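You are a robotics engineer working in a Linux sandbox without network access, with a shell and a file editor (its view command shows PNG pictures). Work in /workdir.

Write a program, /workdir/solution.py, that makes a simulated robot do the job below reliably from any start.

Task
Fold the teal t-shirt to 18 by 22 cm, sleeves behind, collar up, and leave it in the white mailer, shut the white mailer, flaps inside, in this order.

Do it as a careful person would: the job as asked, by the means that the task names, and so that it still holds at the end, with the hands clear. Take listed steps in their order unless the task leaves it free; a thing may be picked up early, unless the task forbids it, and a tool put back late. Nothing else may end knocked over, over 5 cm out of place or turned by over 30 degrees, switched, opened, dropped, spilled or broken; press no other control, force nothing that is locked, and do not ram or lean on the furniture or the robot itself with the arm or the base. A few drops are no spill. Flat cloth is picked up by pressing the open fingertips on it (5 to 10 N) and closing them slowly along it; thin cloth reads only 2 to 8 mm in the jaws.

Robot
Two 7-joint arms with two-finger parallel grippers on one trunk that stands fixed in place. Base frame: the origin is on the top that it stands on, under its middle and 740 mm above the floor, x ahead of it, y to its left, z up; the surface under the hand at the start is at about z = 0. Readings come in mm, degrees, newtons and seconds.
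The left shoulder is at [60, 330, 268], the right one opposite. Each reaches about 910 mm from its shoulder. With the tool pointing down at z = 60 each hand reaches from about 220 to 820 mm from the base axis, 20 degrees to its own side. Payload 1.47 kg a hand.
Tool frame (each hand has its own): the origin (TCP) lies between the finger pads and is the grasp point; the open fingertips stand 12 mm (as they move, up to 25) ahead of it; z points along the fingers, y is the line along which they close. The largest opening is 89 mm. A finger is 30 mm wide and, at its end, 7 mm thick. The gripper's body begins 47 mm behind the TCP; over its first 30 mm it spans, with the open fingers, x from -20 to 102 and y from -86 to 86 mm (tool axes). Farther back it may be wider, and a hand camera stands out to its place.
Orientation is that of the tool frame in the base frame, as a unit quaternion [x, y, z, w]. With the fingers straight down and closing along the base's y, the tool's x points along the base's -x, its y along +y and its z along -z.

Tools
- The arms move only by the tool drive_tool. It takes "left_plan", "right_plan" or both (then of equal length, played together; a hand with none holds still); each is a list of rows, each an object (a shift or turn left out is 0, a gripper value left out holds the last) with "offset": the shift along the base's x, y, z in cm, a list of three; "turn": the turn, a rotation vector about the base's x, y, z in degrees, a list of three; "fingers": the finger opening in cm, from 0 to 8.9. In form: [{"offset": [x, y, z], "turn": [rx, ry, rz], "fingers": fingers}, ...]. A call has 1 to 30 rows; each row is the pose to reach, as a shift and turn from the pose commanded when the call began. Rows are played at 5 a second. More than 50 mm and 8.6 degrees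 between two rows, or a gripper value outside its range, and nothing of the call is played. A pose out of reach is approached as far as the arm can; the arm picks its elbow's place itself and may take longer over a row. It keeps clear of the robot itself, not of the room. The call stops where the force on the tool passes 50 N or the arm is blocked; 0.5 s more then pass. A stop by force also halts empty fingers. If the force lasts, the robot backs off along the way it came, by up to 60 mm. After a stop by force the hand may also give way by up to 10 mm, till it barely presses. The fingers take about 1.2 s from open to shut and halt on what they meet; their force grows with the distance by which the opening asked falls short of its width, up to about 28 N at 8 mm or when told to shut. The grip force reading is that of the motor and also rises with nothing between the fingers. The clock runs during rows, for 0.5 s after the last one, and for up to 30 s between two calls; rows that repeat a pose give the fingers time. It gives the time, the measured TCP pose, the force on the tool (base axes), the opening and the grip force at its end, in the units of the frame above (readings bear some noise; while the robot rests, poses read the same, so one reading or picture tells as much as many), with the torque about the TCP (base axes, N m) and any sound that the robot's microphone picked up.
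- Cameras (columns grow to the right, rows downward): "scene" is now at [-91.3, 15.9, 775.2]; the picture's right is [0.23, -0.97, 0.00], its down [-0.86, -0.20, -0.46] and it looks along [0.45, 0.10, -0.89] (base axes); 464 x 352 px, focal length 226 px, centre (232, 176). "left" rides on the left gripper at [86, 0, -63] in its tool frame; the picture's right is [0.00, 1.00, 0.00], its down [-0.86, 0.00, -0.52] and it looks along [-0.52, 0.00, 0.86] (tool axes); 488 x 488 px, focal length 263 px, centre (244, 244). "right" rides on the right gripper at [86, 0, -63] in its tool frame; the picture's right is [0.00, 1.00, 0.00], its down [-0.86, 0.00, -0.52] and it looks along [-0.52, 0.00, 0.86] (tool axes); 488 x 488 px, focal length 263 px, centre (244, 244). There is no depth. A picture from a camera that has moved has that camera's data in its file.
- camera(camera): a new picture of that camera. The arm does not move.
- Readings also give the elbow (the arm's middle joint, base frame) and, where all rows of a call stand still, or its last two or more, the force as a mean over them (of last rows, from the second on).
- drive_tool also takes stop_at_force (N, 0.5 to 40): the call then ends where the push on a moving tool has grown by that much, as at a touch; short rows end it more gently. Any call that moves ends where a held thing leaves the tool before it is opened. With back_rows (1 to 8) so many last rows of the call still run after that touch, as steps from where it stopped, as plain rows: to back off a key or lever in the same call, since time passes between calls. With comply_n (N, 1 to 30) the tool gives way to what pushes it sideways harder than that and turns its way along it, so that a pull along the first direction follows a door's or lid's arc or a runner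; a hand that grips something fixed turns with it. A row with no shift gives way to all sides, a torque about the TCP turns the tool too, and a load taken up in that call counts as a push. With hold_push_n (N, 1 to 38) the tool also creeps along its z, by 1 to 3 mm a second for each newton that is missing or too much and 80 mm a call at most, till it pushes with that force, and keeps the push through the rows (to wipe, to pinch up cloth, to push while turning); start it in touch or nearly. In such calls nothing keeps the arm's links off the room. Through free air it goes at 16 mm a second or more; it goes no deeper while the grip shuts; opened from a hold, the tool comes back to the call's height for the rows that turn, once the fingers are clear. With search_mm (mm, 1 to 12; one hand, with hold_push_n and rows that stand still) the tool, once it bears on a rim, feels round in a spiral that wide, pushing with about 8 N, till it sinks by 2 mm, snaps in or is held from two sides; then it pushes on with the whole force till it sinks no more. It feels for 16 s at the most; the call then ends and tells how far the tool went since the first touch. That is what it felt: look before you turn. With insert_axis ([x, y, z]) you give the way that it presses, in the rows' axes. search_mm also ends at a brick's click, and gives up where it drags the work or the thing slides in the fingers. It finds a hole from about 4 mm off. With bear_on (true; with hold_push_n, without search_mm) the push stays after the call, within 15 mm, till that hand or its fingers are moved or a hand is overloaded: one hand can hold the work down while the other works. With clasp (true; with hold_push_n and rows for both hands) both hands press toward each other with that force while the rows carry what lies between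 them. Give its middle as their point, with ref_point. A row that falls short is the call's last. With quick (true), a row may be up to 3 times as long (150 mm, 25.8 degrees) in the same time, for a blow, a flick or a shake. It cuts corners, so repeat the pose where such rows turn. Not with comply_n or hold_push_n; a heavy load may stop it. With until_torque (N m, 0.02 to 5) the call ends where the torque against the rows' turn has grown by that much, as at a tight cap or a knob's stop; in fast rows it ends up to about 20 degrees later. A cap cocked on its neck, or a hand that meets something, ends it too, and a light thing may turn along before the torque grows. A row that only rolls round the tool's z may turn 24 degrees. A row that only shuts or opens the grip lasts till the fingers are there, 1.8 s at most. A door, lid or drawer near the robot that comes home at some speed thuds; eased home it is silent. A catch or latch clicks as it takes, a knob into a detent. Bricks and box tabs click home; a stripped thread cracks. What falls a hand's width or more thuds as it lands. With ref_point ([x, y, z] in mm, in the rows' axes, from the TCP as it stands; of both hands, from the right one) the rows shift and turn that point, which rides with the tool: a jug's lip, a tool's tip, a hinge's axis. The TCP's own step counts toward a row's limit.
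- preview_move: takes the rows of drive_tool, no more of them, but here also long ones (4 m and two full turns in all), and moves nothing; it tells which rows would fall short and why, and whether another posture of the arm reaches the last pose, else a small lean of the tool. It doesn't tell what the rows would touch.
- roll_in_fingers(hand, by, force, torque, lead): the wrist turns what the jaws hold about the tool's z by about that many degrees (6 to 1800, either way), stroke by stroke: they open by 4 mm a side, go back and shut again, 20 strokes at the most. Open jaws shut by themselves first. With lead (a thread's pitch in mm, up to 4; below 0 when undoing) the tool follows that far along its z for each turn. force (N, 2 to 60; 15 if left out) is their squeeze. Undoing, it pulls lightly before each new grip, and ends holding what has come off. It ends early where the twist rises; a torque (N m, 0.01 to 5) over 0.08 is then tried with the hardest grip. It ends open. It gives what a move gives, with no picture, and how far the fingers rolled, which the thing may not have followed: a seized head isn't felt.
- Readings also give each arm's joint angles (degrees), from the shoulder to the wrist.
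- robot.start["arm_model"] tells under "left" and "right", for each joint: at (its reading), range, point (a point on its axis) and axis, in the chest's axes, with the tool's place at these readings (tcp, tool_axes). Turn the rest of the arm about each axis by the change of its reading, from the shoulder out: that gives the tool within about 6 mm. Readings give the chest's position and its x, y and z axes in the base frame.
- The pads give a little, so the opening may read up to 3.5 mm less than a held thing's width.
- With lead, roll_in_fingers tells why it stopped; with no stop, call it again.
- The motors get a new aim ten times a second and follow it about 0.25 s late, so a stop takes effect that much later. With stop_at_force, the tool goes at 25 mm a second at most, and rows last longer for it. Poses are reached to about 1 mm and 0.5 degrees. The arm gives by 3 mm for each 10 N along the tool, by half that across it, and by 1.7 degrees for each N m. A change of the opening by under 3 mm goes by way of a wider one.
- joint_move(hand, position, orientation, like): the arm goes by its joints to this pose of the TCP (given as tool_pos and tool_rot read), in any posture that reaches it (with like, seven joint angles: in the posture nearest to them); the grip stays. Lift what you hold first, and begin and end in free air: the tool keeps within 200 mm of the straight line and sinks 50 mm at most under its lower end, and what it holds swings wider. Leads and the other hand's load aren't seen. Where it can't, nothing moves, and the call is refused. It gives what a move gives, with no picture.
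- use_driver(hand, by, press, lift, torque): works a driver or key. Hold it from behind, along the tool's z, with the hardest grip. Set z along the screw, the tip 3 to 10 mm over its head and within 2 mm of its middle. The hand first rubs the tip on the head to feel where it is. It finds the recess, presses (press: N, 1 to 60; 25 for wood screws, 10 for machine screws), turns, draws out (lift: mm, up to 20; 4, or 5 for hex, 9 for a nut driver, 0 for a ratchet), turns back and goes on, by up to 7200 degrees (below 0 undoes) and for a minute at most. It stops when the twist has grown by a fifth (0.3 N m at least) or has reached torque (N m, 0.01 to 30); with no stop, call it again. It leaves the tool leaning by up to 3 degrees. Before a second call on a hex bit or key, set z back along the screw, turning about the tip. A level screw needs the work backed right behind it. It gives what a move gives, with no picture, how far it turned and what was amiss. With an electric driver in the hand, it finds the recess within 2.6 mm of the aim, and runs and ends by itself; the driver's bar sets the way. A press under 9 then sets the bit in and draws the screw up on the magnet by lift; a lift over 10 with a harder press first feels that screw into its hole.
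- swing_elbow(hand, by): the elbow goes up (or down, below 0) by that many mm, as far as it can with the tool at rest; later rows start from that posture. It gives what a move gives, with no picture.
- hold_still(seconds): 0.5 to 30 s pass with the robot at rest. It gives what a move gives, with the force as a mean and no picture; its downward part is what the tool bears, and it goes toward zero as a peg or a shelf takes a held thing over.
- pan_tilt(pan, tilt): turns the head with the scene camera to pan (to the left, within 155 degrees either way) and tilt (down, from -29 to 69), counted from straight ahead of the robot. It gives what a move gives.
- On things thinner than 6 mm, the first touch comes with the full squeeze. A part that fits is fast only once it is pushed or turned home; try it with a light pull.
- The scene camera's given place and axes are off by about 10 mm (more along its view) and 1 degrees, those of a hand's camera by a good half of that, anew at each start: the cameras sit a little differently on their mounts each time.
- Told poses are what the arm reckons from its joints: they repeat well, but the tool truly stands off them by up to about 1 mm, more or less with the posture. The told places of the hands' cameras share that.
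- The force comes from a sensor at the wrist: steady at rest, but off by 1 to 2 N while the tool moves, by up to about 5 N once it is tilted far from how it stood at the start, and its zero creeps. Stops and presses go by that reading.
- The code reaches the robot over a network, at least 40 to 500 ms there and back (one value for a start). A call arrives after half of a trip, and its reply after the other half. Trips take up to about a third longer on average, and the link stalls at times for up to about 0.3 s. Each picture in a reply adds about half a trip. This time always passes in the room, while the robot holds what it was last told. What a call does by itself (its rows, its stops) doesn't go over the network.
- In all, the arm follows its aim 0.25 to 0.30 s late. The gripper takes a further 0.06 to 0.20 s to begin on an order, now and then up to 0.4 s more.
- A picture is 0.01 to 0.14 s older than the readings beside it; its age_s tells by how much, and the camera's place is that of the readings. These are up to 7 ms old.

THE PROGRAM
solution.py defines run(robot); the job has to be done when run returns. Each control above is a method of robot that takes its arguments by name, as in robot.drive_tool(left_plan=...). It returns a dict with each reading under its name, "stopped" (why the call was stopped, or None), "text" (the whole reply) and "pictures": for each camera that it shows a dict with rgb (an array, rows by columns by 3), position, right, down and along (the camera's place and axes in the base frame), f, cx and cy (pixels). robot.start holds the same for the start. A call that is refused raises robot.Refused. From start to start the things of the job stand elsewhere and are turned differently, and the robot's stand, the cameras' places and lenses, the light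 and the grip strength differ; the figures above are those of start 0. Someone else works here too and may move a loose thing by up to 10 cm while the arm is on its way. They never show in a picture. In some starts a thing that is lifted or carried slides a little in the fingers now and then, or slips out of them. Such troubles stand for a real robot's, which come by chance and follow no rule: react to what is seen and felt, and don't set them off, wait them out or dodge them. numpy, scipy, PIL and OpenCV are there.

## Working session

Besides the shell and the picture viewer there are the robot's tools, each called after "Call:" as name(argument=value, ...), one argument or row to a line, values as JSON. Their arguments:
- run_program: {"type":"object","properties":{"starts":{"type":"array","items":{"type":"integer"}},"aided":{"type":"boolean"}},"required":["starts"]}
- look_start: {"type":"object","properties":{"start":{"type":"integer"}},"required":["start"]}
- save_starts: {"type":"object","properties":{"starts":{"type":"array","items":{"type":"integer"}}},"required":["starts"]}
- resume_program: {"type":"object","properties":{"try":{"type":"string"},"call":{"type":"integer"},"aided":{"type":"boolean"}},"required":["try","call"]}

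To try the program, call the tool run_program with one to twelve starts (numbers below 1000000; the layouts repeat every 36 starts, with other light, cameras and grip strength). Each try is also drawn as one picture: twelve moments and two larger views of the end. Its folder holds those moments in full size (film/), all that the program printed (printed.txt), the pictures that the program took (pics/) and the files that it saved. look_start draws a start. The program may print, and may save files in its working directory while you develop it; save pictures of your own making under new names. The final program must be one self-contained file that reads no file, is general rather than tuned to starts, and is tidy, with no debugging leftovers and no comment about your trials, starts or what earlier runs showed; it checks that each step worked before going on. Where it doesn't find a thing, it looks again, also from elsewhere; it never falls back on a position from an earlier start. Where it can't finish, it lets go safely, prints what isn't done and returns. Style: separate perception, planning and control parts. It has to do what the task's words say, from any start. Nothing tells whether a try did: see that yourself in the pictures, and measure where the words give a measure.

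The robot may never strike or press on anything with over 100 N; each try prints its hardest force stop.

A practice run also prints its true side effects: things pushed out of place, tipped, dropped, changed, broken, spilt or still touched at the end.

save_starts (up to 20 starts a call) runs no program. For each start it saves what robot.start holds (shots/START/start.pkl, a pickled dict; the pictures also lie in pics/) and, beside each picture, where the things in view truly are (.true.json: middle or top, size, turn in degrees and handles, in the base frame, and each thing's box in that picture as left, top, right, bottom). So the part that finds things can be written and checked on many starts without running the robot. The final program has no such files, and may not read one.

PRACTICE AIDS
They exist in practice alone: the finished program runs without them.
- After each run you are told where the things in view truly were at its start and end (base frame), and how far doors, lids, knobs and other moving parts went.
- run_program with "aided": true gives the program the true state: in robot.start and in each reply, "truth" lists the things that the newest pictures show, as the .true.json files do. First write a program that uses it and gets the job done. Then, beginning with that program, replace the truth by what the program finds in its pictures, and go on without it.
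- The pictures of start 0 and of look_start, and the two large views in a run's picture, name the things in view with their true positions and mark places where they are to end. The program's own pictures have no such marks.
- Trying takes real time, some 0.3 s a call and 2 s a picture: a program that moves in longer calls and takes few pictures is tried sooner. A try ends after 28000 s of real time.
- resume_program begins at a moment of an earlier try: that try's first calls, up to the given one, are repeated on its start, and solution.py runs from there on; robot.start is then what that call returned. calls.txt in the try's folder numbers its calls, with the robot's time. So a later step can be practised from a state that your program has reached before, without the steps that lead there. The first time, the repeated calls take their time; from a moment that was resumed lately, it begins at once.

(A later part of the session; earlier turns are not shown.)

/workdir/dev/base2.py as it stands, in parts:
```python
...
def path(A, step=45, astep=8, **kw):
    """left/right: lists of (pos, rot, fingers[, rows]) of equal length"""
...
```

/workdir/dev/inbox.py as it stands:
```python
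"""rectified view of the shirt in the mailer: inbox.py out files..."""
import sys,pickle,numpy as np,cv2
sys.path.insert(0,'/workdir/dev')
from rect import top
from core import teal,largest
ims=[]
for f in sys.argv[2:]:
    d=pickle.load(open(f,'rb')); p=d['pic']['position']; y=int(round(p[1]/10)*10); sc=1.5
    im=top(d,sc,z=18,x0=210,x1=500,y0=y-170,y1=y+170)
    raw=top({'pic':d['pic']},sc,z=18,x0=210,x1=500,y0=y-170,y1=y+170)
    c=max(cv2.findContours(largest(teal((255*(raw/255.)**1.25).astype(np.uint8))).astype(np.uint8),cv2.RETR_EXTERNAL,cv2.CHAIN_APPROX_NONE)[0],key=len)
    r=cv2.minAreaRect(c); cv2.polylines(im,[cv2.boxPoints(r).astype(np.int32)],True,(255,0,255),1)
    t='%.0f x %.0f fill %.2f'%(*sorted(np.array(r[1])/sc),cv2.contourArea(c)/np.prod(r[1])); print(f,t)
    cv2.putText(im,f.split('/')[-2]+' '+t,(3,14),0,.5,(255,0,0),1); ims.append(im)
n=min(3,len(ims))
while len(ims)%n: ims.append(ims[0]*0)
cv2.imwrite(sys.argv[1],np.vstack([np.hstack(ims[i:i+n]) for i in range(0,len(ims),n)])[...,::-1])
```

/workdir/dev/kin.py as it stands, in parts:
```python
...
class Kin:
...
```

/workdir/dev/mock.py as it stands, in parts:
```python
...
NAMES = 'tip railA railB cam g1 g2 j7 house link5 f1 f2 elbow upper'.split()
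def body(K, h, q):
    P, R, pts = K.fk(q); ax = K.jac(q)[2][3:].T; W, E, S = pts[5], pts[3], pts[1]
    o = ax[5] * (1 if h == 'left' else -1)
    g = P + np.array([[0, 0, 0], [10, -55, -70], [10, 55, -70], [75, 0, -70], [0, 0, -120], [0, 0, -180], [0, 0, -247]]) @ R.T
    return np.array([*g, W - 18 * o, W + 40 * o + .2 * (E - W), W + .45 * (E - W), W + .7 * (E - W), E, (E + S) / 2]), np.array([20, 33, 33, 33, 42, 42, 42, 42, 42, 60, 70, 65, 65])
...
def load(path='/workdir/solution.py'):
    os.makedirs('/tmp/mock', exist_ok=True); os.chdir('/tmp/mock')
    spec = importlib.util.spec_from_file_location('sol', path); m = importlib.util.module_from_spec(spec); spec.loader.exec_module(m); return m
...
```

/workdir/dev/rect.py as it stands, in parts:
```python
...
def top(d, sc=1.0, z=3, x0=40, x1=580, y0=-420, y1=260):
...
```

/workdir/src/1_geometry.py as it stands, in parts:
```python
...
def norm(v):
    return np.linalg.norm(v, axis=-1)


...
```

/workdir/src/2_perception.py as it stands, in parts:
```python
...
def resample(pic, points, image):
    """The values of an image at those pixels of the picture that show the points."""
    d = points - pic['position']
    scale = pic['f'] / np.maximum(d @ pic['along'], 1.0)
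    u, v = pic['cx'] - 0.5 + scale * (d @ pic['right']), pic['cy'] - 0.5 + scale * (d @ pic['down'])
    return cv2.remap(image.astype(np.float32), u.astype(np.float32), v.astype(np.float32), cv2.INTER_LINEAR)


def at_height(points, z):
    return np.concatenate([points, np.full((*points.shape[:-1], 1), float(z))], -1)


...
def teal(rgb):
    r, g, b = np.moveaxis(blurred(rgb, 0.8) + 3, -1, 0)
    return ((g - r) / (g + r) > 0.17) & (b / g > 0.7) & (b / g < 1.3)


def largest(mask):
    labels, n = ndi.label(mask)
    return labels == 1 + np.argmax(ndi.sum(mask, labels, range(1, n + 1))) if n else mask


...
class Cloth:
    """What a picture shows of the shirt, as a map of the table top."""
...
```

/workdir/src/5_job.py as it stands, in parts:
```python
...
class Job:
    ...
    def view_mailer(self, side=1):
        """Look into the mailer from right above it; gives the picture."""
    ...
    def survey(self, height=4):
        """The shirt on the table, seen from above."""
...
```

```bash
cd /workdir && cat src/2_perception.py; python3 dev/inbox.py pics/m.png runs/024_start4/p28*.pkl runs/024_start6/p30*.pkl runs/024_start1/p30*.pkl runs/024_start7/p25*.pkl runs/024_start4/p29*.pkl runs/024_start6/p31*.pkl runs/024_start1/p31*.pkl runs/024_start7/p26*.pkl; for s in 4 6 1 7; do python3 - <<EOF
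import pickle,glob
for f in sorted(glob.glob('runs/024_start$s/p*view_mailer.pkl'))[-1:]:
    d=pickle.load(open(f,'rb'))
    print([t for t in d['truth'] if 'shirt' in t['name']])
EOF
done
```

```text
# ======================================================================== perception

CELL = 2.0
ORIGIN = np.array([-40., -520.])
GRID = np.stack(np.meshgrid(np.arange(310), np.arange(540), indexing='ij'), -1) * CELL + ORIGIN


def resample(pic, points, image):
    """The values of an image at those pixels of the picture that show the points."""
    d = points - pic['position']
    scale = pic['f'] / np.maximum(d @ pic['along'], 1.0)
    u, v = pic['cx'] - 0.5 + scale * (d @ pic['right']), pic['cy'] - 0.5 + scale * (d @ pic['down'])
    return cv2.remap(image.astype(np.float32), u.astype(np.float32), v.astype(np.float32), cv2.INTER_LINEAR)


def at_height(points, z):
    return np.concatenate([points, np.full((*points.shape[:-1], 1), float(z))], -1)


def blurred(image, sigma):
    return cv2.GaussianBlur(image.astype(np.float32), (0, 0), sigma)


def teal(rgb):
    r, g, b = np.moveaxis(blurred(rgb, 0.8) + 3, -1, 0)
    return ((g - r) / (g + r) > 0.17) & (b / g > 0.7) & (b / g < 1.3)


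def largest(mask):
    labels, n = ndi.label(mask)
    return labels == 1 + np.argmax(ndi.sum(mask, labels, range(1, n + 1))) if n else mask


def table_edges(pic):
    """How far the bare table top is seen to reach, ahead and to the left."""
    x, y = np.meshgrid(np.arange(150., 700, 3), np.arange(-400., 720, 3), indexing='ij')
    rgb = resample(pic, np.dstack([x, y, 0 * x]), blurred(pic['rgb'], 1))
    tint = np.diff(np.log(rgb + 8)) * [1.6, 0.8]
    sample = (x < 450) & (abs(y + 100) < 260) & (rgb.min(-1) > 35) & ~teal(rgb)
    expect(sample.any(), 'the table top is not in view')
    bare = ndi.binary_opening(norm(tint - np.median(tint[sample], 0)) < 0.12, iterations=2)
    expect(bare.any(), 'the table top is not in view')
    ahead = np.percentile((x * bare).max(0)[bare.any(0)], 80)
    return ahead, np.percentile((y * (bare & (x < ahead))).max(1)[bare.any(1)], 85)


class Field:
    """Signed distance (negative inside) to the edge of a mask on a grid."""

    def __init__(self, mask, origin):
        inside, outside = ndi.distance_transform_edt(mask), ndi.distance_transform_edt(~mask)
        self.values, self.origin = CELL * np.where(mask, 0.5 - inside, outside - 0.5), origin

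    def __call__(self, points, order=1):
        cells = np.moveaxis((np.asarray(points, float) - self.origin) / CELL, -1, 0)
        values = ndi.map_coordinates(self.values, cells.reshape(2, -1), order=order, mode='nearest')
        return values.reshape(cells.shape[1:])


def pattern_field():
    origin = np.array([-400., -150.])
    mask = np.zeros((400, 380), np.uint8)
    cv2.fillPoly(mask, [np.round((PATTERN - origin)[:, ::-1] / CELL * 16).astype(np.int32)], 1, shift=4)
    return Field(mask > 0, origin)


PATTERN_FIELD = pattern_field()
PATTERN_EDGE = along_outline(PATTERN, 90)


class Cloth:
    """What a picture shows of the shirt, as a map of the table top."""

    def __init__(self, pic, height=4):
        plain = largest(resample(pic, at_height(GRID, height), teal(pic['rgb'])) > 0.5)
        self.pic, self.mask = pic, ndi.binary_fill_holes(plain)
        self.points = GRID[self.mask]
        self.area = len(self.points) * CELL ** 2
        self.shows_print = self.area - plain.sum() * CELL ** 2 > 1200
        self.found = self.area > 4000
        self.field = Field(self.mask, ORIGIN)

    def outline(self):
        contours = cv2.findContours(self.mask.astype(np.uint8), cv2.RETR_EXTERNAL, cv2.CHAIN_APPROX_NONE)[0]
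        return max(contours, key=len)[:, 0, ::-1] * CELL + ORIGIN

    def near(self, p, radius):
        return self.points[norm(self.points - p) < radius]

    def side_edge(self, lie, v, side):
        """How far the cloth reaches from the pattern's middle line to one side, at v."""
        q = lie.on_pattern(self.points)
        row = side * q[abs(q[:, 1] - v) < 12, 0]
        expect(len(row), 'the shirt does not lie as it should')
        return np.percentile(row, 99.5)

    def end_edge(self, lie, u):
        """How far the cloth reaches from the collar toward the hem, at u."""
        q = lie.on_pattern(self.points)
        column = q[abs(q[:, 0] - u) < 20, 1]
        expect(len(column), 'the shirt does not lie as it should')
        return np.percentile(column, 99.5)


def shows_print(pic):
    """Whether the shirt turns its printed front to the camera."""
    plain = largest(teal(pic['rgb']))
    return (ndi.binary_fill_holes(plain) & ~plain).sum() > 0.006 * plain.sum()


def straight_edges(outline):
    """(normal heading, offset) of the longest sides of the outline's hull."""
    hull = cv2.approxPolyDP(cv2.convexHull(outline.astype(np.float32)), 12, True)[:, 0]
    edges = []
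    for a, b in zip(hull, np.roll(hull, -1, 0)):
        normal = turn2(unit(b - a), 90)
        normal = normal if (outline.mean(0) - a) @ normal > 0 else -normal
        edges.append((norm(b - a), heading(normal), a @ normal))
    return [edge[1:] for edge in sorted(edges, reverse=True)[:4]]


def find_hem(cloth):
    """The ends of that long, straight stretch of the outline which has the hem's dark seam beside it, or None."""
    outline = cloth.outline()
    shade = np.log(cloth.pic['rgb'][..., 1:].sum(-1, dtype=np.float32) + 5)
    corners = cv2.approxPolyDP(outline.astype(np.float32), 12, True)[:, 0]
    index = [np.argmin(norm(outline - corner)) for corner in corners]
    best, clearest = None, 0.055
    for i, j in zip(index, np.roll(index, -1)):
        if norm(outline[i] - outline[j]) < 170:
            continue
        edge = ndi.gaussian_filter1d(np.roll(outline, -i, 0)[:(j - i) % len(outline)], 6, axis=0, mode='nearest')
        edge = edge[len(edge) // 8:-len(edge) // 8]
        inward = turn2(unit(edge[-1] - edge[0]), 90)
        inward *= -np.sign(cloth.field(edge + 6 * inward).mean())
        band = resample(cloth.pic, at_height(edge[:, None] + np.arange(6., 28)[:, None] * inward, 4), shade)
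        profiles = np.array([part.mean(0) for part in np.array_split(band, 6)])
        line = (np.minimum(profiles[:, :9], profiles[:, 8:17]) - profiles[:, 4:13]).max(1)
        shadow = abs(profiles[:, 2:6].mean(1) - profiles[:, 16:].mean(1))
        clarity = np.median(line) - np.median(shadow) / 2
        if clarity > clearest:
            best, clearest = outline[[i, j]], clarity
    return best


def misfit(lie, cloth, edge, order=1):
    """Distances of the seen edge from the folded pattern's edge, and of the pattern's edge out of the cloth."""
    layers = np.minimum(*(PATTERN_FIELD(lie.on_pattern(p), order) for p in (edge, lie.mirror(edge))))
    outside = np.maximum(cloth.field(lie.place(PATTERN_EDGE), order), 0)
    return np.concatenate([np.maximum(layers, -lie.depth(edge)), outside], -1)


def fit_lie(cloth):
    """The once-folded pattern that explains the cloth's outline, or None if it is too crumpled for that."""
    def penalty(distances, scale):
        return np.log1p((distances / scale) ** 2).mean(-1)

    outline, centre = cloth.outline(), cloth.points.mean(0)
    edge = along_outline(outline, 110)
    best, lowest = None, 0.75
    for fold in straight_edges(outline):
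        normal = direction(fold[0])
        depths = np.arange(fold[1] - centre @ normal, 16, 15.)
        side, inward, angle = (g.reshape(-1, 1) for g in np.meshgrid(range(-75, 76, 15), depths, range(0, 360, 6)))
        xy = centre + side * turn2(normal, 90) + inward * normal
        costs = penalty(misfit(Lie(xy[:, :1], xy[:, 1:], angle, *fold), cloth, edge[::2], 0), 16)
        for _ in range(3):
            i = np.argmin(costs)
            costs[abs(wrap(angle - angle[i]))[:, 0] < 20] = np.inf
            fit = least_squares(lambda v: misfit(Lie(*v), cloth, edge), [*xy[i], *angle[i], *fold],
                                loss='cauchy', f_scale=8, x_scale=[4, 4, 1, 1, 4], max_nfev=25)
            if penalty(fit.fun, 8) < lowest:
                best, lowest = Lie(*fit.x), penalty(fit.fun, 8)
    return best


def missing_area(lie, cloth, table_end):
    """How much of the flat shirt's body, as far as it would lie on the table, is not covered with cloth."""
    q = np.stack(np.meshgrid(np.arange(-165., 166, 4), np.arange(0., 375, 4)), -1).reshape(-1, 2)
    p = lie.spread(q[PATTERN_FIELD(q) < -10])
    return 16 * (cloth.field(p[p[:, 0] < table_end - 5]) > 0).sum()


def refit(lie, cloth, table_end, u_limit=160):
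    """The pattern shifted and turned onto the edges of the body that are still unfolded, those below u_limit."""
    edge = along_outline(PATTERN, 300)
    edge = np.vstack([edge[edge[:, 1] < 370], np.linspace(*HEM, 40)[5:-5]])
    edge = edge[(edge[:, 0] > -160) & (edge[:, 0] < u_limit) & (lie.spread(edge)[:, 0] < table_end)]
    fit = least_squares(lambda x: cloth.field(Lie(*x).spread(edge)), [*lie.centre, lie.angle],
                        loss='cauchy', f_scale=8, x_scale=[4, 4, 1])
    return Lie(*fit.x)


BODY_ROWS, STRIP_ROWS = np.arange(230., 391, 20), np.arange(100., 361, 20)


def centred(lie, cloth, rows):
    """The pattern's frame moved to the line midway between the cloth's edges at these rows."""
    middles = [(cloth.side_edge(lie, v, 1) - cloth.side_edge(lie, v, -1)) / 2 for v in rows]
    slope, offset = np.polyfit(rows, middles, 1)
    return Lie(*lie.spread([offset + slope * MIDDLE[1], MIDDLE[1]]), lie.angle - np.degrees(np.arctan(slope)))


class Stack:
    """The rectangle round the folded shirt; its length is the side nearest to the given heading."""

    def __init__(self, cloth, near):
        expect(cloth.found, 'the shirt is not in view')
        self.cloth = cloth
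        angle = cv2.minAreaRect(cloth.points.astype(np.float32))[2]
        self.heading = near + wrap(4 * (angle - near)) / 4
        q = turn2(cloth.points, -self.heading)
        low, high = np.percentile(q, [0.2, 99.8], axis=0)
        self.size = (high - low)[::-1]
        self.centre = turn2((low + high) / 2, self.heading)
        middle = (low[1] + high[1]) / 2
        self.end = turn2(np.array([q[abs(q[:, 1] - middle) < 15, 0].max(), middle]), self.heading)

    def check(self, tolerance):
        expect((abs(self.size / FOLDED - 1) < tolerance).all(), 'the shirt measures %.0f by %.0f mm' % (*self.size,))
        expect(self.cloth.area > (1 - 2 * tolerance) * self.size.prod(), 'the folded shirt is out of square')


def edge_strength(image, axis, cell):
    slope = norm(np.gradient(image, axis=axis)) / cell
    return slope / (slope + 0.02)


def match_rim(pic, image, guess, reach, cell, height=Mailer.HEIGHT):
    """(score, mailer) for that shift of the guess, within reach, which best puts the rim on edges of the image."""
    X, Y = np.arange(-reach - 130., reach + 131, cell), np.arange(-reach - 160., reach + 161, cell)
    flat = blurred(resample(pic, guess.point(X[:, None], Y, height), image), 0.7)
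    front = ndi.uniform_filter1d(edge_strength(flat, 0, cell), int(270 / cell) | 1, axis=1)
    sides = ndi.uniform_filter1d(edge_strength(flat, 1, cell), int(210 / cell) | 1, axis=0)
    dX, dY = np.meshgrid(*[np.arange(-reach, reach + 0.1, cell / 2)] * 2, indexing='ij')

    def line(strength, X0, Y0):
        return ndi.map_coordinates(strength, [(dX + X0 - X[0]) / cell, (dY + Y0 - Y[0]) / cell], order=1)

    score = line(front, Mailer.FRONT - 2, 0)
    for side in (1, -1):
        score += line(sides, 5, side * Mailer.SIDE) + 0.5 * line(sides, 5, side * (Mailer.SIDE - Mailer.RIM))
    i = np.unravel_index(np.argmax(score), score.shape)
    return score[i] / 4, Mailer(*guess.point(dX[i], dY[i], 0)[:2], guess.turn)


def fit_mailer(pic, guess):
    """The open mailer, sought by its rim round the guess, or None."""
    def best(fits):
        return max(fits, key=lambda fit: fit[0])

    light = np.log(blurred(pic['rgb'], 0.6) + 8)
    image = np.dstack([light.mean(-1), 2 * (light[..., 0] - light[..., 2])])
    _, rough = best(match_rim(pic, image, Mailer(*guess.centre, guess.turn + t), 168, 3)
                    for t in np.arange(-30, 31, 1.5))
    score, mailer = best(match_rim(pic, image, Mailer(*rough.centre, rough.turn + t), 9, 1.5, height)
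                         for t in np.arange(-1.5, 1.6, 0.5) for height in range(48, 79, 3))
    return mailer if score > 0.68 else None


def cloth_at_mailer(pic, mailer):
    """The areas of cloth that are seen through the mailer's opening and on or just beyond its walls."""
    X, Y = np.meshgrid(np.arange(-150., 151, CELL), np.arange(-180., 181, CELL), indexing='ij')
    cloth = ndi.binary_opening(resample(pic, mailer.point(X, Y, Mailer.HEIGHT), teal(pic['rgb'])) > 0.5, iterations=2)
    within = (abs(X) < Mailer.FRONT + 4) & (abs(Y) < Mailer.SIDE - 4)
    return (cloth & within).sum() * CELL ** 2, (cloth & ~within).sum() * CELL ** 2


def seen_shift(before, after, mailer, X, Y):
    """How far the part of the mailer within the ranges X and Y has moved between two pictures from one place."""
    points = mailer.point(np.arange(*X)[:, None], np.arange(*Y), Mailer.HEIGHT)
    patches = [resample(pic, points, np.log(pic['rgb'].mean(-1) + 8)) for pic in (before, after)]
    first, second = (blurred(patch, 1) - blurred(patch, 6) for patch in patches)
    match = cv2.matchTemplate(second, first[25:-25, 25:-25], cv2.TM_CCOEFF_NORMED)
    return norm(np.array(np.unravel_index(match.argmax(), match.shape)) - 25) if match.max() > 0.5 else np.inf


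runs/024_start4/p28_left_view_mailer.pkl 163 x 205 fill 0.80
runs/024_start6/p30_left_view_mailer.pkl 171 x 177 fill 0.78
runs/024_start1/p30_left_view_mailer.pkl 168 x 182 fill 0.81
runs/024_start7/p25_left_view_mailer.pkl 186 x 191 fill 0.77
runs/024_start4/p29_left_view_mailer.pkl 141 x 199 fill 0.81
runs/024_start6/p31_left_view_mailer.pkl 159 x 172 fill 0.87
runs/024_start1/p31_left_view_mailer.pkl 156 x 181 fill 0.86
runs/024_start7/p26_left_view_mailer.pkl 163 x 188 fill 0.82
[{'name': 'teal t-shirt', 'centre': [345.0, 328.0, 16.0], 'corners': [[438.0, 408.0, 23.0], [282.0, 432.0, 21.0], [246.0, 240.0, 7.0], [434.0, 210.0, 5.0]], 'top_z': 39.0, 'own_corners': [[375.0, 207.0, 9.0], [244.0, 246.0, 32.0], [306.0, 288.0, 11.0], [376.0, 286.0, 13.0]], 'lies_open': 0.26, 'neck': [327.0, 223.0, 14.0]}]
[{'name': 'teal t-shirt', 'centre': [346.0, 322.0, 18.0], 'corners': [[431.0, 397.0, 32.0], [279.0, 411.0, 13.0], [261.0, 227.0, 8.0], [422.0, 214.0, 15.0]], 'top_z': 47.0, 'own_corners': [[368.0, 209.0, 21.0], [310.0, 231.0, 11.0], [368.0, 274.0, 25.0], [302.0, 304.0, 12.0]], 'lies_open': 0.22, 'neck': [356.0, 217.0, 22.0]}]
[{'name': 'teal t-shirt', 'centre': [349.0, 332.0, 16.0], 'corners': [[427.0, 404.0, 25.0], [282.0, 419.0, 22.0], [249.0, 234.0, 5.0], [414.0, 208.0, 5.0]], 'top_z': 52.0, 'own_corners': [[335.0, 208.0, 9.0], [304.0, 237.0, 18.0], [393.0, 314.0, 16.0], [270.0, 329.0, 16.0]], 'lies_open': 0.24, 'neck': [373.0, 232.0, 16.0]}]
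[{'name': 'teal t-shirt', 'centre': [337.0, 321.0, 16.0], 'corners': [[432.0, 385.0, 21.0], [282.0, 431.0, 21.0], [243.0, 235.0, 35.0], [420.0, 202.0, 15.0]], 'top_z': 43.0, 'own_corners': [[376.0, 194.0, 8.0], [281.0, 230.0, 12.0], [307.0, 293.0, 15.0], [288.0, 328.0, 25.0]], 'lies_open': 0.26, 'neck': [312.0, 213.0, 9.0]}]
```

```bash
cd /workdir && nproc; free -g | head -2; uptime; for s in 4 6 7 1; do tail -1 runs/024_start$s/log.txt | grep -o 'real.*'; done; cat dev/mock2.py; cat dev/mock.py; python3 dev/mock2.py 0 415 again | tail -40
```

```text
2
               total        used        free      shared  buff/cache   available
Mem:               3           0           3           0           0           3
 21:26:02 up  9:00,  0 users,  load average: 0.00, 0.00, 0.00
real4083
real4093
real3404
real4616
"""dry run: mock2.py start [park_y] [scenario]"""
import sys, pickle, numpy as np
sys.path.insert(0, '/workdir/dev')
import mock
from mock import Mock, load
k = int(sys.argv[1]); m = load(); r = Mock(k); sc = sys.argv[3] if len(sys.argv) > 3 else 'plain'
t = [t for t in r.truth if t['name'] == 'white mailer'][0]; r.box = (*t['centre'][:2], t['yaw'])
R = '/workdir/runs/'; L = lambda f: pickle.load(open(R + f + '.pkl', 'rb'))['pic']
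fold = ['023_start2/p%d_right_survey' % i for i in (10, 11, 12, 13, 14)]
Q = {'survey': {'plain': ['015_start%d/p02_right_top' % (5 if k == 5 else 0), '015_start%d/p04_right_top' % (5 if k == 5 else 0)],
                'long': ['015_start1/p%02d_right_top' % i for i in (2, 4, 6, 8, 9)], 'again': ['023_start6/p%s_right_survey' % i for i in ('06', '08', '18')], 'swap': ['015_start3/p04_right_top'], 'unpack': []}[sc] + fold,
     'lay_by_tips': ['015_start0/p03_right_trail'], 'view_mailer': ['019_start0/p05_left_box'], 'get_ready': ['020_start0/p01_left_v0']}
def camera(camera):
    f = sys._getframe(1)
    while f.f_code.co_name in ('look', '_look'): f = f.f_back
    q = Q.get(f.f_code.co_name, Q['get_ready']); return {'pictures': {camera: L(q.pop(0) if len(q) > 1 else q[0])}}
r.camera = camera
m.fit_mailer = lambda pic, g: m.Mailer(*BOX[0][:2], BOX[0][2] - 90)
BOX = [r.box]; left = [2]
def cam(*a):
    left[0] -= 1; return (20000, 0) if left[0] > 0 or sc != 'unpack' else (0, 0)
m.cloth_at_mailer = cam; m.seen_shift = lambda *a: 0; m.shows_print = lambda p: sc != 'swap'; m.Stack.check = lambda *a: None
if len(sys.argv) > 2: m.parking_place = lambda y: m.Mailer(365, float(sys.argv[2]), -5)
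def hook(name, before=None, after=None):
    f = getattr(m.Job, name)
    def g(self, *a, **kw):
        print('--', name, 't%.0f' % r.r['time_s'])
        if before: before(self, *a)
        out = f(self, *a, **kw)
        if after: after(self, *a)
        return out
    setattr(m.Job, name, g)
def slid(self, p): BOX[0] = r.box = (*p.centre, p.turn + 90)
hook('grip_and_slide', lambda *a: setattr(r, 'box', None), slid)
hook('take_lid', None, lambda *a: setattr(r, 'box', None))
for n in ('lay_by_tips', 'lay_by_hem', 'fold_side', 'pack', 'bend_flat', 'lower_lid', 'press_home', 'unpack'): hook(n)
op = m.Arms.opening; m.Arms.opening = lambda s, h: 7 if op(s, h) == 4 else op(s, h)
ea = m.eased
def eased(h, p, rot):
    o = ea(h, p, rot); d = np.degrees((o * rot.inv()).magnitude())
    if d > 0 and r.box is None: print('eased', h, p.round(), round(d))
    return o
m.eased = eased
lbh = m.Job.lay_by_hem; m.Job.lay_by_hem = lambda *a: (lbh(*a), m.Lie(340, -10, 90))[1]
if sc == 'unpack':
    j = m.Job(r); j.get_ready(); j.slide_mailer(m.LOADING_PLACE); j.unpack(); j.slide_mailer(j.parking)
else: m.run(r)
print('time %.0f' % r.r['time_s'])
"""dry run of solution.py against a fake robot: checks row limits and reach; pictures are those of the start"""
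import sys, pickle, os, numpy as np, importlib.util
from scipy.spatial.transform import Rotation as Rot
sys.path.insert(0, '/workdir/dev')
from kin import Kin
QUEUE = {}
class Refused(Exception): pass
NAMES = 'tip railA railB cam g1 g2 j7 house link5 f1 f2 elbow upper'.split()
def body(K, h, q):
    P, R, pts = K.fk(q); ax = K.jac(q)[2][3:].T; W, E, S = pts[5], pts[3], pts[1]
    o = ax[5] * (1 if h == 'left' else -1)
    g = P + np.array([[0, 0, 0], [10, -55, -70], [10, 55, -70], [75, 0, -70], [0, 0, -120], [0, 0, -180], [0, 0, -247]]) @ R.T
    return np.array([*g, W - 18 * o, W + 40 * o + .2 * (E - W), W + .45 * (E - W), W + .7 * (E - W), E, (E + S) / 2]), np.array([20, 33, 33, 33, 42, 42, 42, 42, 42, 60, 70, 65, 65])
def gaps(K, q, box):
    B = {h: body(K[h], h, q[h]) for h in K}; out = {}
    D = np.linalg.norm(B['left'][0][:, None] - B['right'][0], axis=-1) - B['left'][1][:, None] - B['right'][1]
    i, j = np.unravel_index(D.argmin(), D.shape); out['arms'] = D.min(), NAMES[i] + '/' + NAMES[j]
    out['pole'] = min((np.linalg.norm(c[:2]) - r - 25, h + ' ' + n) for h in B for c, r, n in zip(*B[h], NAMES))
    out['lid'] = 999, ''
    if box is not None:
        a = np.radians(box[2] - 90); X = np.array([np.cos(a), np.sin(a), 0]); Y = np.array([-X[1], X[0], 0]); c0 = np.array([box[0], box[1], 0]) - 114 * X
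        def d(c): 
            v = c - c0; return min(np.linalg.norm([v @ X, max(abs(v @ Y) - w, 0), max(v[2] - z, 0)]) for w, z in ((180, 284), (125, 336)))
        out['lid'] = min((d(c) - r, h + ' ' + n) for h in B for c, r, n in zip(*B[h], NAMES))
    return out
class Mock:
    box = None
    def preview_move(s, **k): return {'text': ''}
    Refused = Refused
    def __init__(s, k):
        s.start = pickle.load(open('/workdir/shots/%d/start.pkl' % k, 'rb')); s.r = {k: v for k, v in s.start.items() if k != 'pictures'}
        s.K = {h: Kin(s.start, h) for h in ('left', 'right')}; s.q = {h: np.array(s.start[h + '_joint angles']) for h in s.K}; s.r['text'] = ''; s.r['stopped'] = None
        import json, glob
        s.truth = sum([(lambda d: d if isinstance(d, list) else d['things'])(json.load(open(f))) for f in glob.glob('/workdir/shots/%d/pics/*.true.json' % k)], [])
    def setpose(s, h, p, R, what):
        q, e = s.K[h].ik(p, R, s.q[h], w=(1, .05, 1, .05, .05, .05, .05)) if what == 'jm' else s.K[h].track(p, R, s.q[h]); s.q[h] = q; s.r[h + '_joint angles'] = list(q); s.r[h + '_elbow'] = list(s.K[h].fk(q)[2][3])
        el = s.K[h].fk(q)[2][3]
        if e > 3 or el[0] < -75: s.bad.append('%s %s %s err%.0f elbow%s q%s' % (what, h, p.round(), e, el.round(), q.round()))
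        s.r[h + '_tool_pos'] = list(p); s.r[h + '_tool_rot'] = list(R.as_quat())
    def drive_tool(s, quick=False, **kw):
        s.bad = []; n = 0; hist = {h: [s.q[h]] * 30 for h in s.K}
        for h in s.K:
            plan = kw.get(h + '_plan')
            if not plan: continue
            p0 = np.array(s.r[h + '_tool_pos']); R0 = Rot.from_quat(s.r[h + '_tool_rot']); pp, RR = p0, R0; n = len(plan)
            for i, row in enumerate(plan):
                p = p0 + np.array(row['offset']) * 10; R = Rot.from_rotvec(row['turn'], degrees=True) * R0
                assert np.linalg.norm(p - pp) <= (150 if quick else 50) and np.degrees((R * RR.inv()).magnitude()) <= (25.8 if quick else 8.6)
                pp, RR = p, R
                s.setpose(h, p, R, 't%.0f' % s.r['time_s'])
                hist[h][i] = s.q[h]
                if 'fingers' in row: s.r[h + '_opening'] = max(row['fingers'] * 10, 4)
        G = [gaps(s.K, {h: hist[h][i] for h in s.K}, s.box) for i in range(n)]
        for key, lim in (('arms', 35), ('pole', 15), ('lid', 15)):
            i = int(np.argmin([g[key][0] for g in G]))
            if G[i][key][0] < lim: print('t%.0f row %d/%d %s gap %.0f' % (s.r['time_s'], i, n, key, G[i][key][0]), G[i][key][1], *[s.K[h].fk(hist[h][i])[0].round() for h in s.K])
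        for b in s.bad[:1] + s.bad[1:][-1:]: print(b)
        s.r['time_s'] += n * 0.2 + 0.7
        return dict(s.r)
    def joint_move(s, hand, position, orientation, like):
        s.bad = []; s.q[hand] = np.array(like, float); s.setpose(hand, np.array(position), Rot.from_quat(orientation), 'jm'); s.r['time_s'] += 3.5
        print('jm', hand, s.q[hand].round(), s.bad); return dict(s.r)
    def pan_tilt(s, **k): return dict(s.r)
    def hold_still(s, seconds): s.r['time_s'] += seconds; return dict(s.r)
    def camera(s, camera):
        if QUEUE.get(camera):
            q = QUEUE[camera]; f = q.pop(0) if len(q) > 1 else q[0]
            return {'pictures': {camera: pickle.load(open(f, 'rb'))['pic']}, 'truth': s.truth}
        return {'pictures': {camera: s.start['pictures']['scene']}, 'truth': s.truth}
def load(path='/workdir/solution.py'):
    os.makedirs('/tmp/mock', exist_ok=True); os.chdir('/tmp/mock')
    spec = importlib.util.spec_from_file_location('sol', path); m = importlib.util.module_from_spec(spec); spec.loader.exec_module(m); return m
if __name__ == '__main__':
    for f in sys.argv[2:]: QUEUE.setdefault(os.path.basename(f).split('_')[1], []).append(os.path.abspath(f))
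    m = load(); r = Mock(int(sys.argv[1].split(':')[0])); m.MOCK = r
    if ':' in sys.argv[1]:
        _, run, t = sys.argv[1].split(':'); rec = min(pickle.load(open('/workdir/runs/%s/rec.pkl' % run, 'rb')), key=lambda x: abs(x['time_s'] - float(t)))
        rec['stopped'] = None; r.r.update(rec); r.start = {**r.start, **rec}; r.q = {h: np.array(rec[h + '_joint angles']) for h in r.K}
    m.run(r); print('time', r.r['time_s'])
jm left [ 13. -21.   0. 123.   0.  78.  73.] []
-- lay_by_hem t62
t73 row 20/22 lid gap 2 left cam [201. 140.  43.] [ 201. -188.   43.]
t78 left [148. 140. 127.] err0 elbow[-90. 429. 505.] q[ 39. -47.  19. 169.  24.  64. 109.]
t79 row 1/12 lid gap 13 left cam [192. 136. 159.] [ 178. -162.  172.]
t79 left [170. 138. 143.] err0 elbow[-85. 413. 514.] q[ 36. -44.  19. 165.  20.  66. 109.]
t79 left [192. 136. 159.] err0 elbow[-78. 400. 522.] q[ 33. -41.  19. 160.  16.  67. 108.]
-- lay_by_hem t83
t83 left [230. 122. 173.] err0 elbow[-76. 380. 528.] q[ 28. -38.  22. 157.  15.  63. 122.]
t83 right [ 176. -127.  124.] err0 elbow[ -97. -409.  508.] q[ 35. -45.  29. 168.  22.  57. 131.]
t92 row 20/22 lid gap 3 left cam [196. 140.  43.] [ 196. -182.   43.]
t97 left [146. 140. 127.] err0 elbow[-80. 426. 512.] q[ 40. -44.  17. 168.  24.  65. 109.]
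t99 row 1/12 lid gap 13 left cam [190. 135. 159.] [ 173. -157.  172.]
t99 left [168. 138. 143.] err0 elbow[-77. 414. 518.] q[ 37. -42.  17. 164.  20.  66. 109.]
t99 right [ 184. -144.  195.] err0 elbow[ -77. -417.  518.] q[ 38. -43.  16. 155.  10.  76.  99.]
-- fold_side t102
-- fold_side t114
t130 row 14/20 arms gap 33 j7/j7 [149.  72. 124.] [153. -45. 124.]
t135 row 0/1 arms gap 33 j7/j7 [149.  72.  23.] [153. -45.  23.]
t136 row 9/17 arms gap 33 j7/j7 [358.  51. 184.] [344. -64. 172.]
t140 row 2/5 arms gap 33 j7/j7 [533.  33.  46.] [506. -81.  46.]
t145 row 14/20 arms gap 32 j7/j7 [369.  48. 124.] [358. -68. 123.]
t150 row 0/1 arms gap 32 j7/j7 [369.  48.  23.] [358. -68.  24.]
t150 row 10/30 arms gap 32 j7/j7 [371.  48. 253.] [363. -68. 253.]
t150 right [260. -68. 280.] err0 elbow[ -79. -328.  531.] q[ 11. -36.  33. 135.  19.  77. 124.]
t150 right [255. -68. 215.] err0 elbow[ -75. -327.  533.] q[ 12. -35.  36. 144.  22.  66. 124.]
t157 row 0/1 arms gap 32 j7/j7 [435.  48.  42.] [435. -68.  42.]
t158 row 2/5 arms gap 32 j7/j7 [445.  48.  42.] [445. -68.  42.]
jm right [ 53. -24.   3. 113.  -7.  85.  55.] []
-- pack t167
-- grip_and_slide t169
-- take_lid t215
t230 row 4/5 lid gap -22 right cam [425. 365. 380.] [241. 188. 200.]
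-- bend_flat t236
-- bend_flat t256
t262 left [285. 260. 259.] err0 elbow[-76. 320. 533.] q[ -0. -37.  11. 142.   9.  89.  97.]
-- lower_lid t268
-- press_home t293
The shirt lies folded in the shut mailer.
time 303
```

```bash
cd /workdir && grep -v "PIC\|  =" runs/024_start7/log.txt | awk '{match($0,/real[0-9]+/); r=substr($0,RSTART+4,RLENGTH-4); match($0,/ t[0-9]+/); t=substr($0,RSTART+2,RLENGTH-2); if(r!=""&&$1!="!!"){k=$1; R[k]+=r-pr; T[k]+=t-pt; pr=r; pt=t}} END{for(k in R) printf "%s robot %d real %d\n",k,T[k],R[k]}' | sort -k5 -n -r | head -24; ls runs/024_start7 runs/024_start7/pics | grep -v pkl | head -30
```

```text
bend_flat<shut robot 32 real 447
pack<fold_and_pack robot 25 real 350
pinch<grip_for robot 43 real 334
pinch<lay_by_tips robot 21 real 238
lower_lid<shut robot 18 real 202
lay_by_tips<spread robot 13 real 198
fold<fold_and_pack robot 11 real 188
lay<lay_by_hem robot 13 real 181
pinch<hang robot 20 real 160
shut<run robot 17 real 129
hang<lay_by_hem robot 9 real 107
let_go<lay robot 8 real 99
fold_side<fold robot 7 real 98
release_flat<shut robot 7 real 81
press_home<shut robot 9 real 75
let_go<fold robot 7 real 75
let_go<fold_side robot 6 real 67
lay<lay_by_tips robot 5 real 55
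grip_and_slide<slide_mailer robot 23 real 47
stretch<lay_by_hem robot 4 real 41
survey<spread robot 17 real 37
stretch<lay_by_tips robot 3 real 36
view_mailer<slide_mailer robot 18 real 29
view_mailer<measure_mailer robot 18 real 27
runs/024_start7:
calls.txt
film
film.png
log.txt
pics
printed.txt
solution.py

runs/024_start7/pics:
000_left.json
000_left.png
000_right.json
000_right.png
000_scene.json
000_scene.png
007_left.json
007_left.png
009_left.json
009_left.png
010_right.json
010_right.png
016_right.json
016_right.png
021_left.json
021_left.png
024_right.json
024_right.png
032_right.json
032_right.png
```

```bash
cd /workdir && cat > dev/clear.py <<'EOF'
"""clearance of the arms from the open lid at the recorded call ends: clear.py start rundir"""
import sys, pickle, glob, numpy as np
sys.path.insert(0,'/workdir/dev')
from mock import *
k=int(sys.argv[1]); run=sys.argv[2]
st=pickle.load(open('/workdir/shots/0/start.pkl','rb')); K={h:Kin(st,h) for h in ('left','right')}
rec=pickle.load(open(run+'/rec.pkl','rb'))
d=pickle.load(open(run+'/p05_left_view_mailer.pkl','rb')); t=[t for t in d['truth'] if t['name']=='white mailer'][0]
box=(t['centre'][0]-0,t['centre'][1],t['yaw']); print(box)
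a=np.radians(box[2]-90); X=np.array([np.cos(a),np.sin(a),0]); Y=np.array([-X[1],X[0],0]); c0=np.array([box[0],box[1],0])-114*X
def dd(c):
    v=c-c0; return min(np.linalg.norm([v@X,max(abs(v@Y)-w,0),max(v[2]-z,0)]) for w,z in ((180,284),(125,336)))
for r in rec:
    if not 35<r['time_s']<float(sys.argv[3]): continue
    B=body(K['left'],'left',np.array(r['left_joint angles']))
    g=sorted((round(dd(c)-rr),n) for c,rr,n in zip(*B,NAMES))[:3]
    if g[0][0]<45: print('t%.0f'%r['time_s'],np.round(r['left_tool_pos']),np.round(r['left_joint angles']),np.round(r['left_elbow']),g,'LEANT' if 'leant' in r['text'] else '')
EOF
python3 dev/clear.py 4 runs/024_start4 260; python3 dev/clear.py 7 runs/024_start7 230; python3 dev/clear.py 6 runs/024_start6 260; python3 - <<'EOF'
import pickle
rec=pickle.load(open('/workdir/runs/024_start7/rec.pkl','rb'))
for r in rec:
    if 'leant' in r['text']: print(r['text']); break
EOF
```

```text
(365.0, 417.0, 85.0)
t70 [236. 136.  41.] [ 36. -17.  14. 171.   9.  25. 112.] [ 23. 341. 563.] [(14, 'cam'), (44, 'link5'), (60, 'house')] LEANT
t73 [232. 140. 128.] [ 39. -37.  10. 166.   8.  50. 112.] [-51. 407. 533.] [(10, 'cam'), (61, 'railA'), (65, 'g1')] LEANT
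t112 [245. 141.  39.] [ 46. -15.  -0. 170.  -1.  25. 116.] [ 43. 347. 565.] [(18, 'cam'), (28, 'link5'), (45, 'house')] 
t115 [245. 140. 128.] [ 47. -34.  -2. 165.  -1.  49. 117.] [-21. 419. 540.] [(18, 'cam'), (55, 'railA'), (59, 'link5')] 
t165 [156. 118.  38.] [ 60. -21.   4. 174.  13.  29. 123.] [ 29. 376. 561.] [(43, 'cam'), (66, 'link5'), (99, 'j7')] 
t202 [399. 142.  26.] [ 30.   8.  -1. 146.   0.  25.  26.] [143. 283. 550.] [(38, 'f1'), (48, 'link5'), (76, 'f2')] 
t205 [401. 141.  28.] [ 30.   8.  -1. 146.   0.  24.  26.] [142. 284. 550.] [(38, 'f1'), (48, 'link5'), (77, 'f2')] 
(365.0, 419.0, 85.0)
t81 [246. 138.  40.] [ 33. -15.  16. 170.  10.  25. 110.] [ 28. 333. 564.] [(21, 'cam'), (39, 'link5'), (56, 'house')] LEANT
t84 [245. 140. 128.] [ 35. -35.  12. 165.   9.  50. 108.] [-48. 392. 538.] [(19, 'cam'), (56, 'railA'), (67, 'g1')] LEANT
t113 [155. 124.  38.] [ 50. -21.  15. 174.  23.  32. 114.] [ 12. 367. 559.] [(40, 'cam'), (73, 'link5'), (94, 'j7')] 
t152 [414. 194.  26.] [ 41.   8. -19. 148.   7.  24.  17.] [138. 285. 552.] [(25, 'f1'), (37, 'link5'), (69, 'house')] 
t154 [415. 193.  27.] [ 41.   8. -19. 148.   7.  25.  17.] [138. 285. 552.] [(26, 'f1'), (38, 'link5'), (71, 'house')] 
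(364.0, 443.0, 85.0)
t67 [226. 141.  39.] [ 36. -18.  16. 173.  12.  25. 110.] [ 15. 344. 562.] [(32, 'cam'), (51, 'link5'), (82, 'house')] 
t70 [226. 141. 128.] [ 38. -39.  12. 167.  10.  51. 111.] [-61. 408. 529.] [(31, 'cam'), (85, 'railA'), (88, 'link5')] 
time_s: 81.2
left_tool_pos: [245.9, 138.3, 40.0]
left_tool_rot: [0.82, 0.572, 0.002, 0.003]
left_force: [0.1, -0.4, -0.4]
left_ft_torque: [0.03, 0.0, 0.03]
left_opening: 4.3
left_finger_force: 4.7
left_joint angles: [32.8, -15.3, 16.0, 169.9, 9.5, 24.8, 109.5]
left_elbow: [28.1, 332.9, 563.9]
right_tool_pos: [244.5, -302.6, 37.8]
right_tool_rot: [0.815, -0.569, -0.088, 0.062]
right_force: [0.4, 0.1, -0.1]
right_ft_torque: [0.05, 0.01, -0.02]
right_opening: 4.3
right_finger_force: 28.6
right_joint angles: [7.4, -23.4, -0.2, 174.6, 2.1, 41.2, 75.2]
right_elbow: [-7.9, -338.9, 558.0]
left joints allow a turn about the tool's z of: [340.0, -90.0]
right joints allow a turn about the tool's z of: [120.0, -300.0]
the left forearm leant on something, up to 16 N
chest position: [0.1, 0.1, 267.9]
chest axes: [[1.0, 0.0, 0.0001], [0.0, 1.0, 0.0001], [-0.0001, -0.0001, 1.0]]
head pan, tilt: [9.9, 52.1]
```

```bash
cd /workdir && python3 - <<'EOF'
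import json,glob
seen={}
for k in range(0,36):
    fs=glob.glob('shots/%d/pics/*.true.json'%k)
    if not fs: continue
    T={}
    for f in fs:
        d=json.load(open(f)); 
        for t in (d if isinstance(d,list) else d['things']): T[t['name']]=t
    m=T.get('white mailer')
    key=(tuple(m['centre']),m['yaw']) if m else None
    if key in seen: seen[key].append(k); continue
    seen[key]=[k]
    print(k,key,[(n,t.get('centre'),t.get('size'),t.get('yaw')) for n,t in T.items() if 'mailer' not in n and 'shirt' not in n])
    if k==0: print([(n,t.get('centre'),t.get('size')) for n,t in T.items() if 'wing' in n or 'tuck' in n or n.endswith('lid')])
print(seen)
EOF
ls runs/024_start4/film; grep PIC runs/024_start7/log.txt | cut -c1-160 | head -20
```

```text
0 ((288.0, 311.0, 2.0), 81.0) [('pencil tin', [345.0, 710.0, 8.0], [130.0, 30.0, 16.0], 86.0), ('cable box', [265.0, 710.0, 9.0], [100.0, 40.0, 17.0], 90.0), ('card pack', [180.0, 710.0, 9.0], [66.0, 44.0, 17.0], 93.0)]
[('white mailer right lid wing', [201.0, 482.0, 180.0], None), ('white mailer tuck flap', [176.0, 330.0, 310.0], None), ('white mailer left lid wing', [150.0, 178.0, 180.0], None), ('white mailer lid', [176.0, 330.0, 172.0], None)]
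1 ((309.0, 398.0, 2.0), 86.0) [('pencil tin', [345.0, 710.0, 8.0], [130.0, 30.0, 16.0], 86.0), ('cable box', [265.0, 710.0, 9.0], [100.0, 40.0, 17.0], 90.0)]
2 ((356.0, 318.0, 2.0), 85.0) [('pencil tin', [345.0, 710.0, 8.0], [130.0, 30.0, 16.0], 86.0), ('cable box', [265.0, 710.0, 9.0], [100.0, 40.0, 17.0], 90.0), ('card pack', [180.0, 710.0, 9.0], [66.0, 44.0, 17.0], 93.0)]
3 ((365.0, 335.0, 2.0), 91.0) [('pencil tin', [345.0, 710.0, 8.0], [130.0, 30.0, 16.0], 86.0), ('cable box', [265.0, 710.0, 9.0], [100.0, 40.0, 17.0], 90.0)]
4 ((345.0, 451.0, 2.0), 82.0) [('pencil tin', [345.0, 710.0, 8.0], [130.0, 30.0, 16.0], 86.0)]
5 ((320.0, 330.0, 2.0), 90.0) []
6 ((320.0, 380.0, 2.0), 90.0) [('pencil tin', [345.0, 710.0, 8.0], [130.0, 30.0, 16.0], 86.0), ('cable box', [265.0, 710.0, 9.0], [100.0, 40.0, 17.0], 90.0)]
{((288.0, 311.0, 2.0), 81.0): [0], ((309.0, 398.0, 2.0), 86.0): [1], ((356.0, 318.0, 2.0), 85.0): [2], ((365.0, 335.0, 2.0), 91.0): [3], ((345.0, 451.0, 2.0), 82.0): [4], ((320.0, 330.0, 2.0), 90.0): [5, 7, 9], ((320.0, 380.0, 2.0), 90.0): [6, 8, 10, 11, 12, 13, 14, 15, 16, 17, 18, 19, 20, 21, 22, 23, 24, 25, 26, 27, 28, 29, 30, 31, 32, 33, 34, 35]}
00_0s.png
01_23s.png
02_48s.png
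03_73s.png
04_104s.png
05_138s.png
06_159s.png
07_198s.png
08_247s.png
09_312s.png
10_370s.png
11_437s.png
PIC 1 left get_ready box 320,330 0.0
PIC 2 left view_mailer box 320,330 0.0
PIC 3 right grip_and_slide box 320,330 0.0
PIC 4 right grip_and_slide box 321,329 0.0
PIC 5 left view_mailer box 365,419 -5.0
PIC 6 right survey 160,-96,1|194,-155,1|216,-191,5|112,-31,1 neck 178,-219,1 top 73.0 box 365,419 -5.0
PIC 7 right lay_by_tips box 365,419 -5.0
PIC 8 right survey 221,-323,6|464,-201,4|431,151,9|403,-75,11 neck 251,129,9 top 24.0 left lid wing -2 box 363,419 -6.0
PIC 9 scene lay_by_hem left lid wing -2 box 363,419 -6.0
PIC 10 right survey 103,-170,19|118,125,12|457,209,7|422,-194,24 neck 512,-33,-22 top 25.0 left lid wing -2 box 363,419 -6.0
PIC 11 scene lay_by_hem left lid wing -2 box 363,419 -6.0
PIC 12 right survey 126,-172,5|122,133,11|459,213,11|452,-178,24 neck 513,-3,-30 top 35.0 left lid wing -2 box 363,419 -6.0
PIC 13 right survey 113,-153,8|113,38,19|436,9,36|439,-173,24 neck 512,0,-23 top 44.0 left lid wing -2 box 363,419 -6.0
PIC 14 right survey 103,-26,14|114,21,19|448,-4,16|438,23,14 neck 514,-34,-20 top 41.0 left lid wing -2 box 363,419 -6.0
PIC 15 right survey 530,-56,-15|524,1,-7|435,1,17|422,29,9 neck 508,-25,-8 top 39.0 left lid wing -2 box 363,419 -6.0
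PIC 16 right survey 282,-86,2|274,20,5|337,8,15|368,29,22 neck 266,-22,3 top 40.0 left lid wing -2 box 363,419 -6.0
PIC 17 left view_mailer left lid wing -2 box 363,419 -6.0
PIC 18 right grip_and_slide left lid wing -2 box 363,419 -6.0
PIC 19 right grip_and_slide left lid wing -2 box 363,418 -6.0
PIC 20 left view_mailer left lid wing -1 box 354,323 0.0
```

```bash
cd /workdir && cat > dev/zoom.py <<'EOF'
"""zoomed top views of stacks: zoom.py out cols files..."""
import sys,pickle,numpy as np,cv2
sys.path.insert(0,'/workdir/dev')
from rect import top
ims=[]
for f in sys.argv[3:]:
    d=pickle.load(open(f,'rb')); im=top(d,1.3,z=15,x0=230,x1=550,y0=-150,y1=130)
    cv2.putText(im,'/'.join(f.split('/')[-2:])[:-17],(3,12),0,.42,(255,0,0),1); ims.append(im)
n=int(sys.argv[2])
while len(ims)%n: ims.append(ims[0]*0)
cv2.imwrite(sys.argv[1],np.vstack([np.hstack(ims[i:i+n]) for i in range(0,len(ims),n)])[...,::-1])
EOF
python3 dev/zoom.py pics/m.png 4 runs/024_start4/p18*.pkl runs/024_start6/p20*.pkl runs/024_start1/p20*.pkl runs/024_start7/p15*.pkl runs/024_start4/p19*.pkl runs/024_start6/p21*.pkl runs/024_start1/p21*.pkl runs/024_start7/p16*.pkl
python3 - <<'EOF'
import sys,glob,pickle,numpy as np
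sys.path.insert(0,'/workdir/dev')
from mock import load
m=load()
for run in sorted(glob.glob('/workdir/runs/02[34]_start*')):
    out=[]
    for f in sorted(glob.glob(run+'/p*survey.pkl')):
        pic=pickle.load(open(f,'rb'))['pic']; c=m.Cloth(pic)
        plain=m.largest(m.resample(pic,m.at_height(m.GRID,4),m.teal(pic['rgb']))>.5)
        out.append('%s:%d'%(f.split('/')[-1][1:3],c.area-plain.sum()*4))
    print(run[-10:],*out)
EOF
```

```text
023_start2 06:0 08:0 10:0 11:0 12:0 13:0 14:4928 21:4984
023_start4 06:0 08:0 10:0 12:576 13:0 15:0 17:916 18:0
023_start5 06:0 08:0 10:0 11:0 12:0 13:0 14:5044 21:5020
023_start6 06:0 08:0 10:0 12:0 14:0 16:0 18:0 20:0
024_start1 06:0 08:0 10:0 12:0 14:0 15:5008 17:0 18:0 19:0 20:0 21:4464 28:4524
024_start4 06:0 08:0 10:0 11:4844 13:0 15:0 16:0 17:0 18:0 19:4824 26:4788
024_start6 06:0 08:0 10:0 12:0 14:0 15:4740 17:0 18:0 19:0 20:0 21:3800 28:3812
024_start7 06:0 08:0 10:0 12:0 13:0 14:0 15:0 16:4696 23:4684
```

View /workdir/pics/m.png

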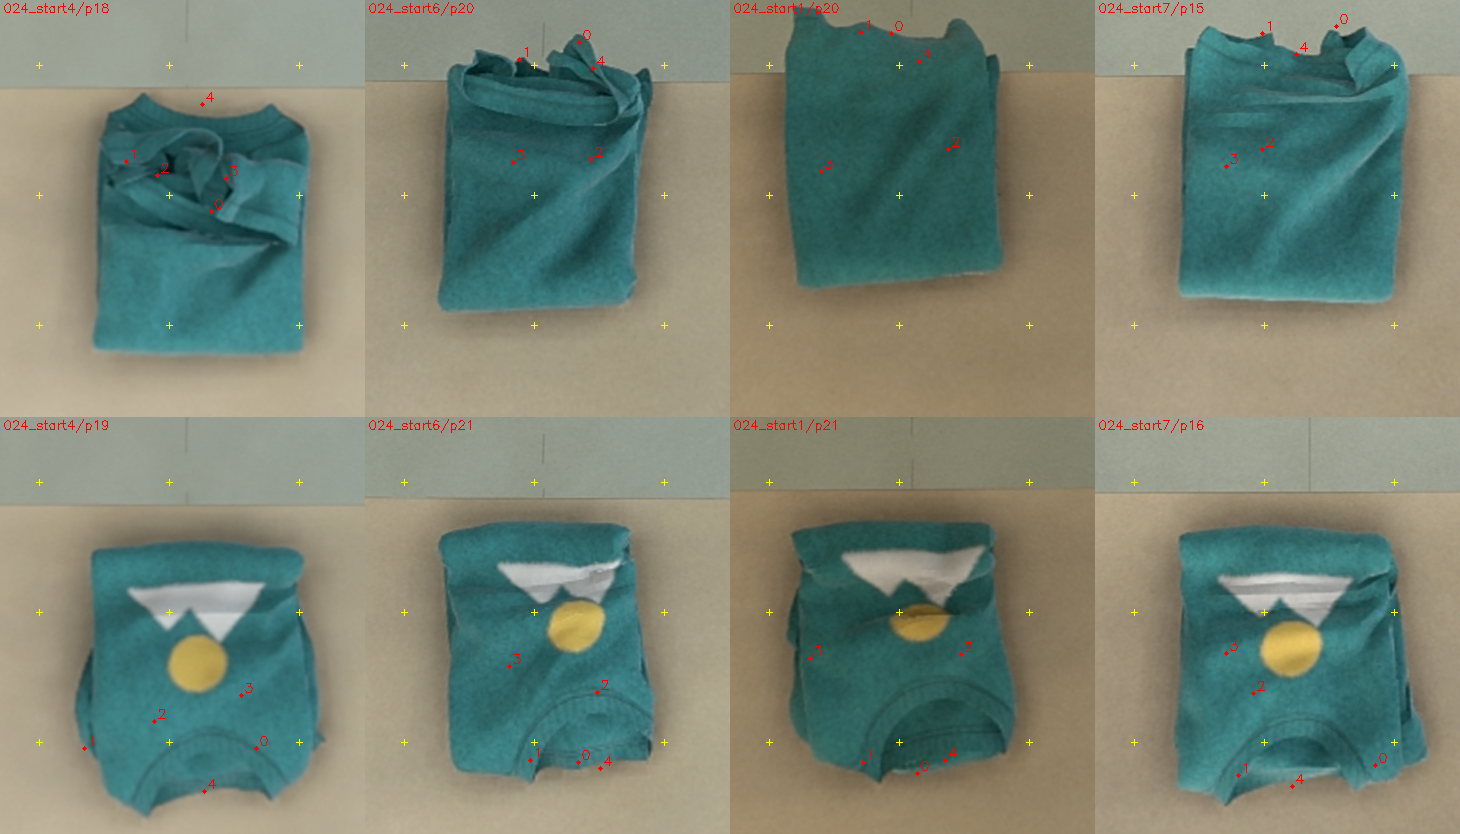

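```bash
cd /workdir && cat > dev/zoom2.py <<'EOF'
import sys,pickle,numpy as np,cv2
sys.path.insert(0,'/workdir/dev')
from rect import top
ims=[]
for f in sys.argv[3:]:
    d=pickle.load(open(f,'rb')); im=top(d,1.0,z=5,x0=60,x1=560,y0=-270,y1=240)
    cv2.putText(im,'/'.join(f.split('/')[-2:])[:-17],(3,12),0,.42,(255,0,0),1); ims.append(im)
n=int(sys.argv[2])
while len(ims)%n: ims.append(ims[0]*0)
cv2.imwrite(sys.argv[1],np.vstack([np.hstack(ims[i:i+n]) for i in range(0,len(ims),n)])[...,::-1])
EOF
python3 dev/zoom2.py pics/m.png 3 runs/024_start6/p1[789]*.pkl runs/024_start1/p1[789]*.pkl
```

```text
(no output)
```

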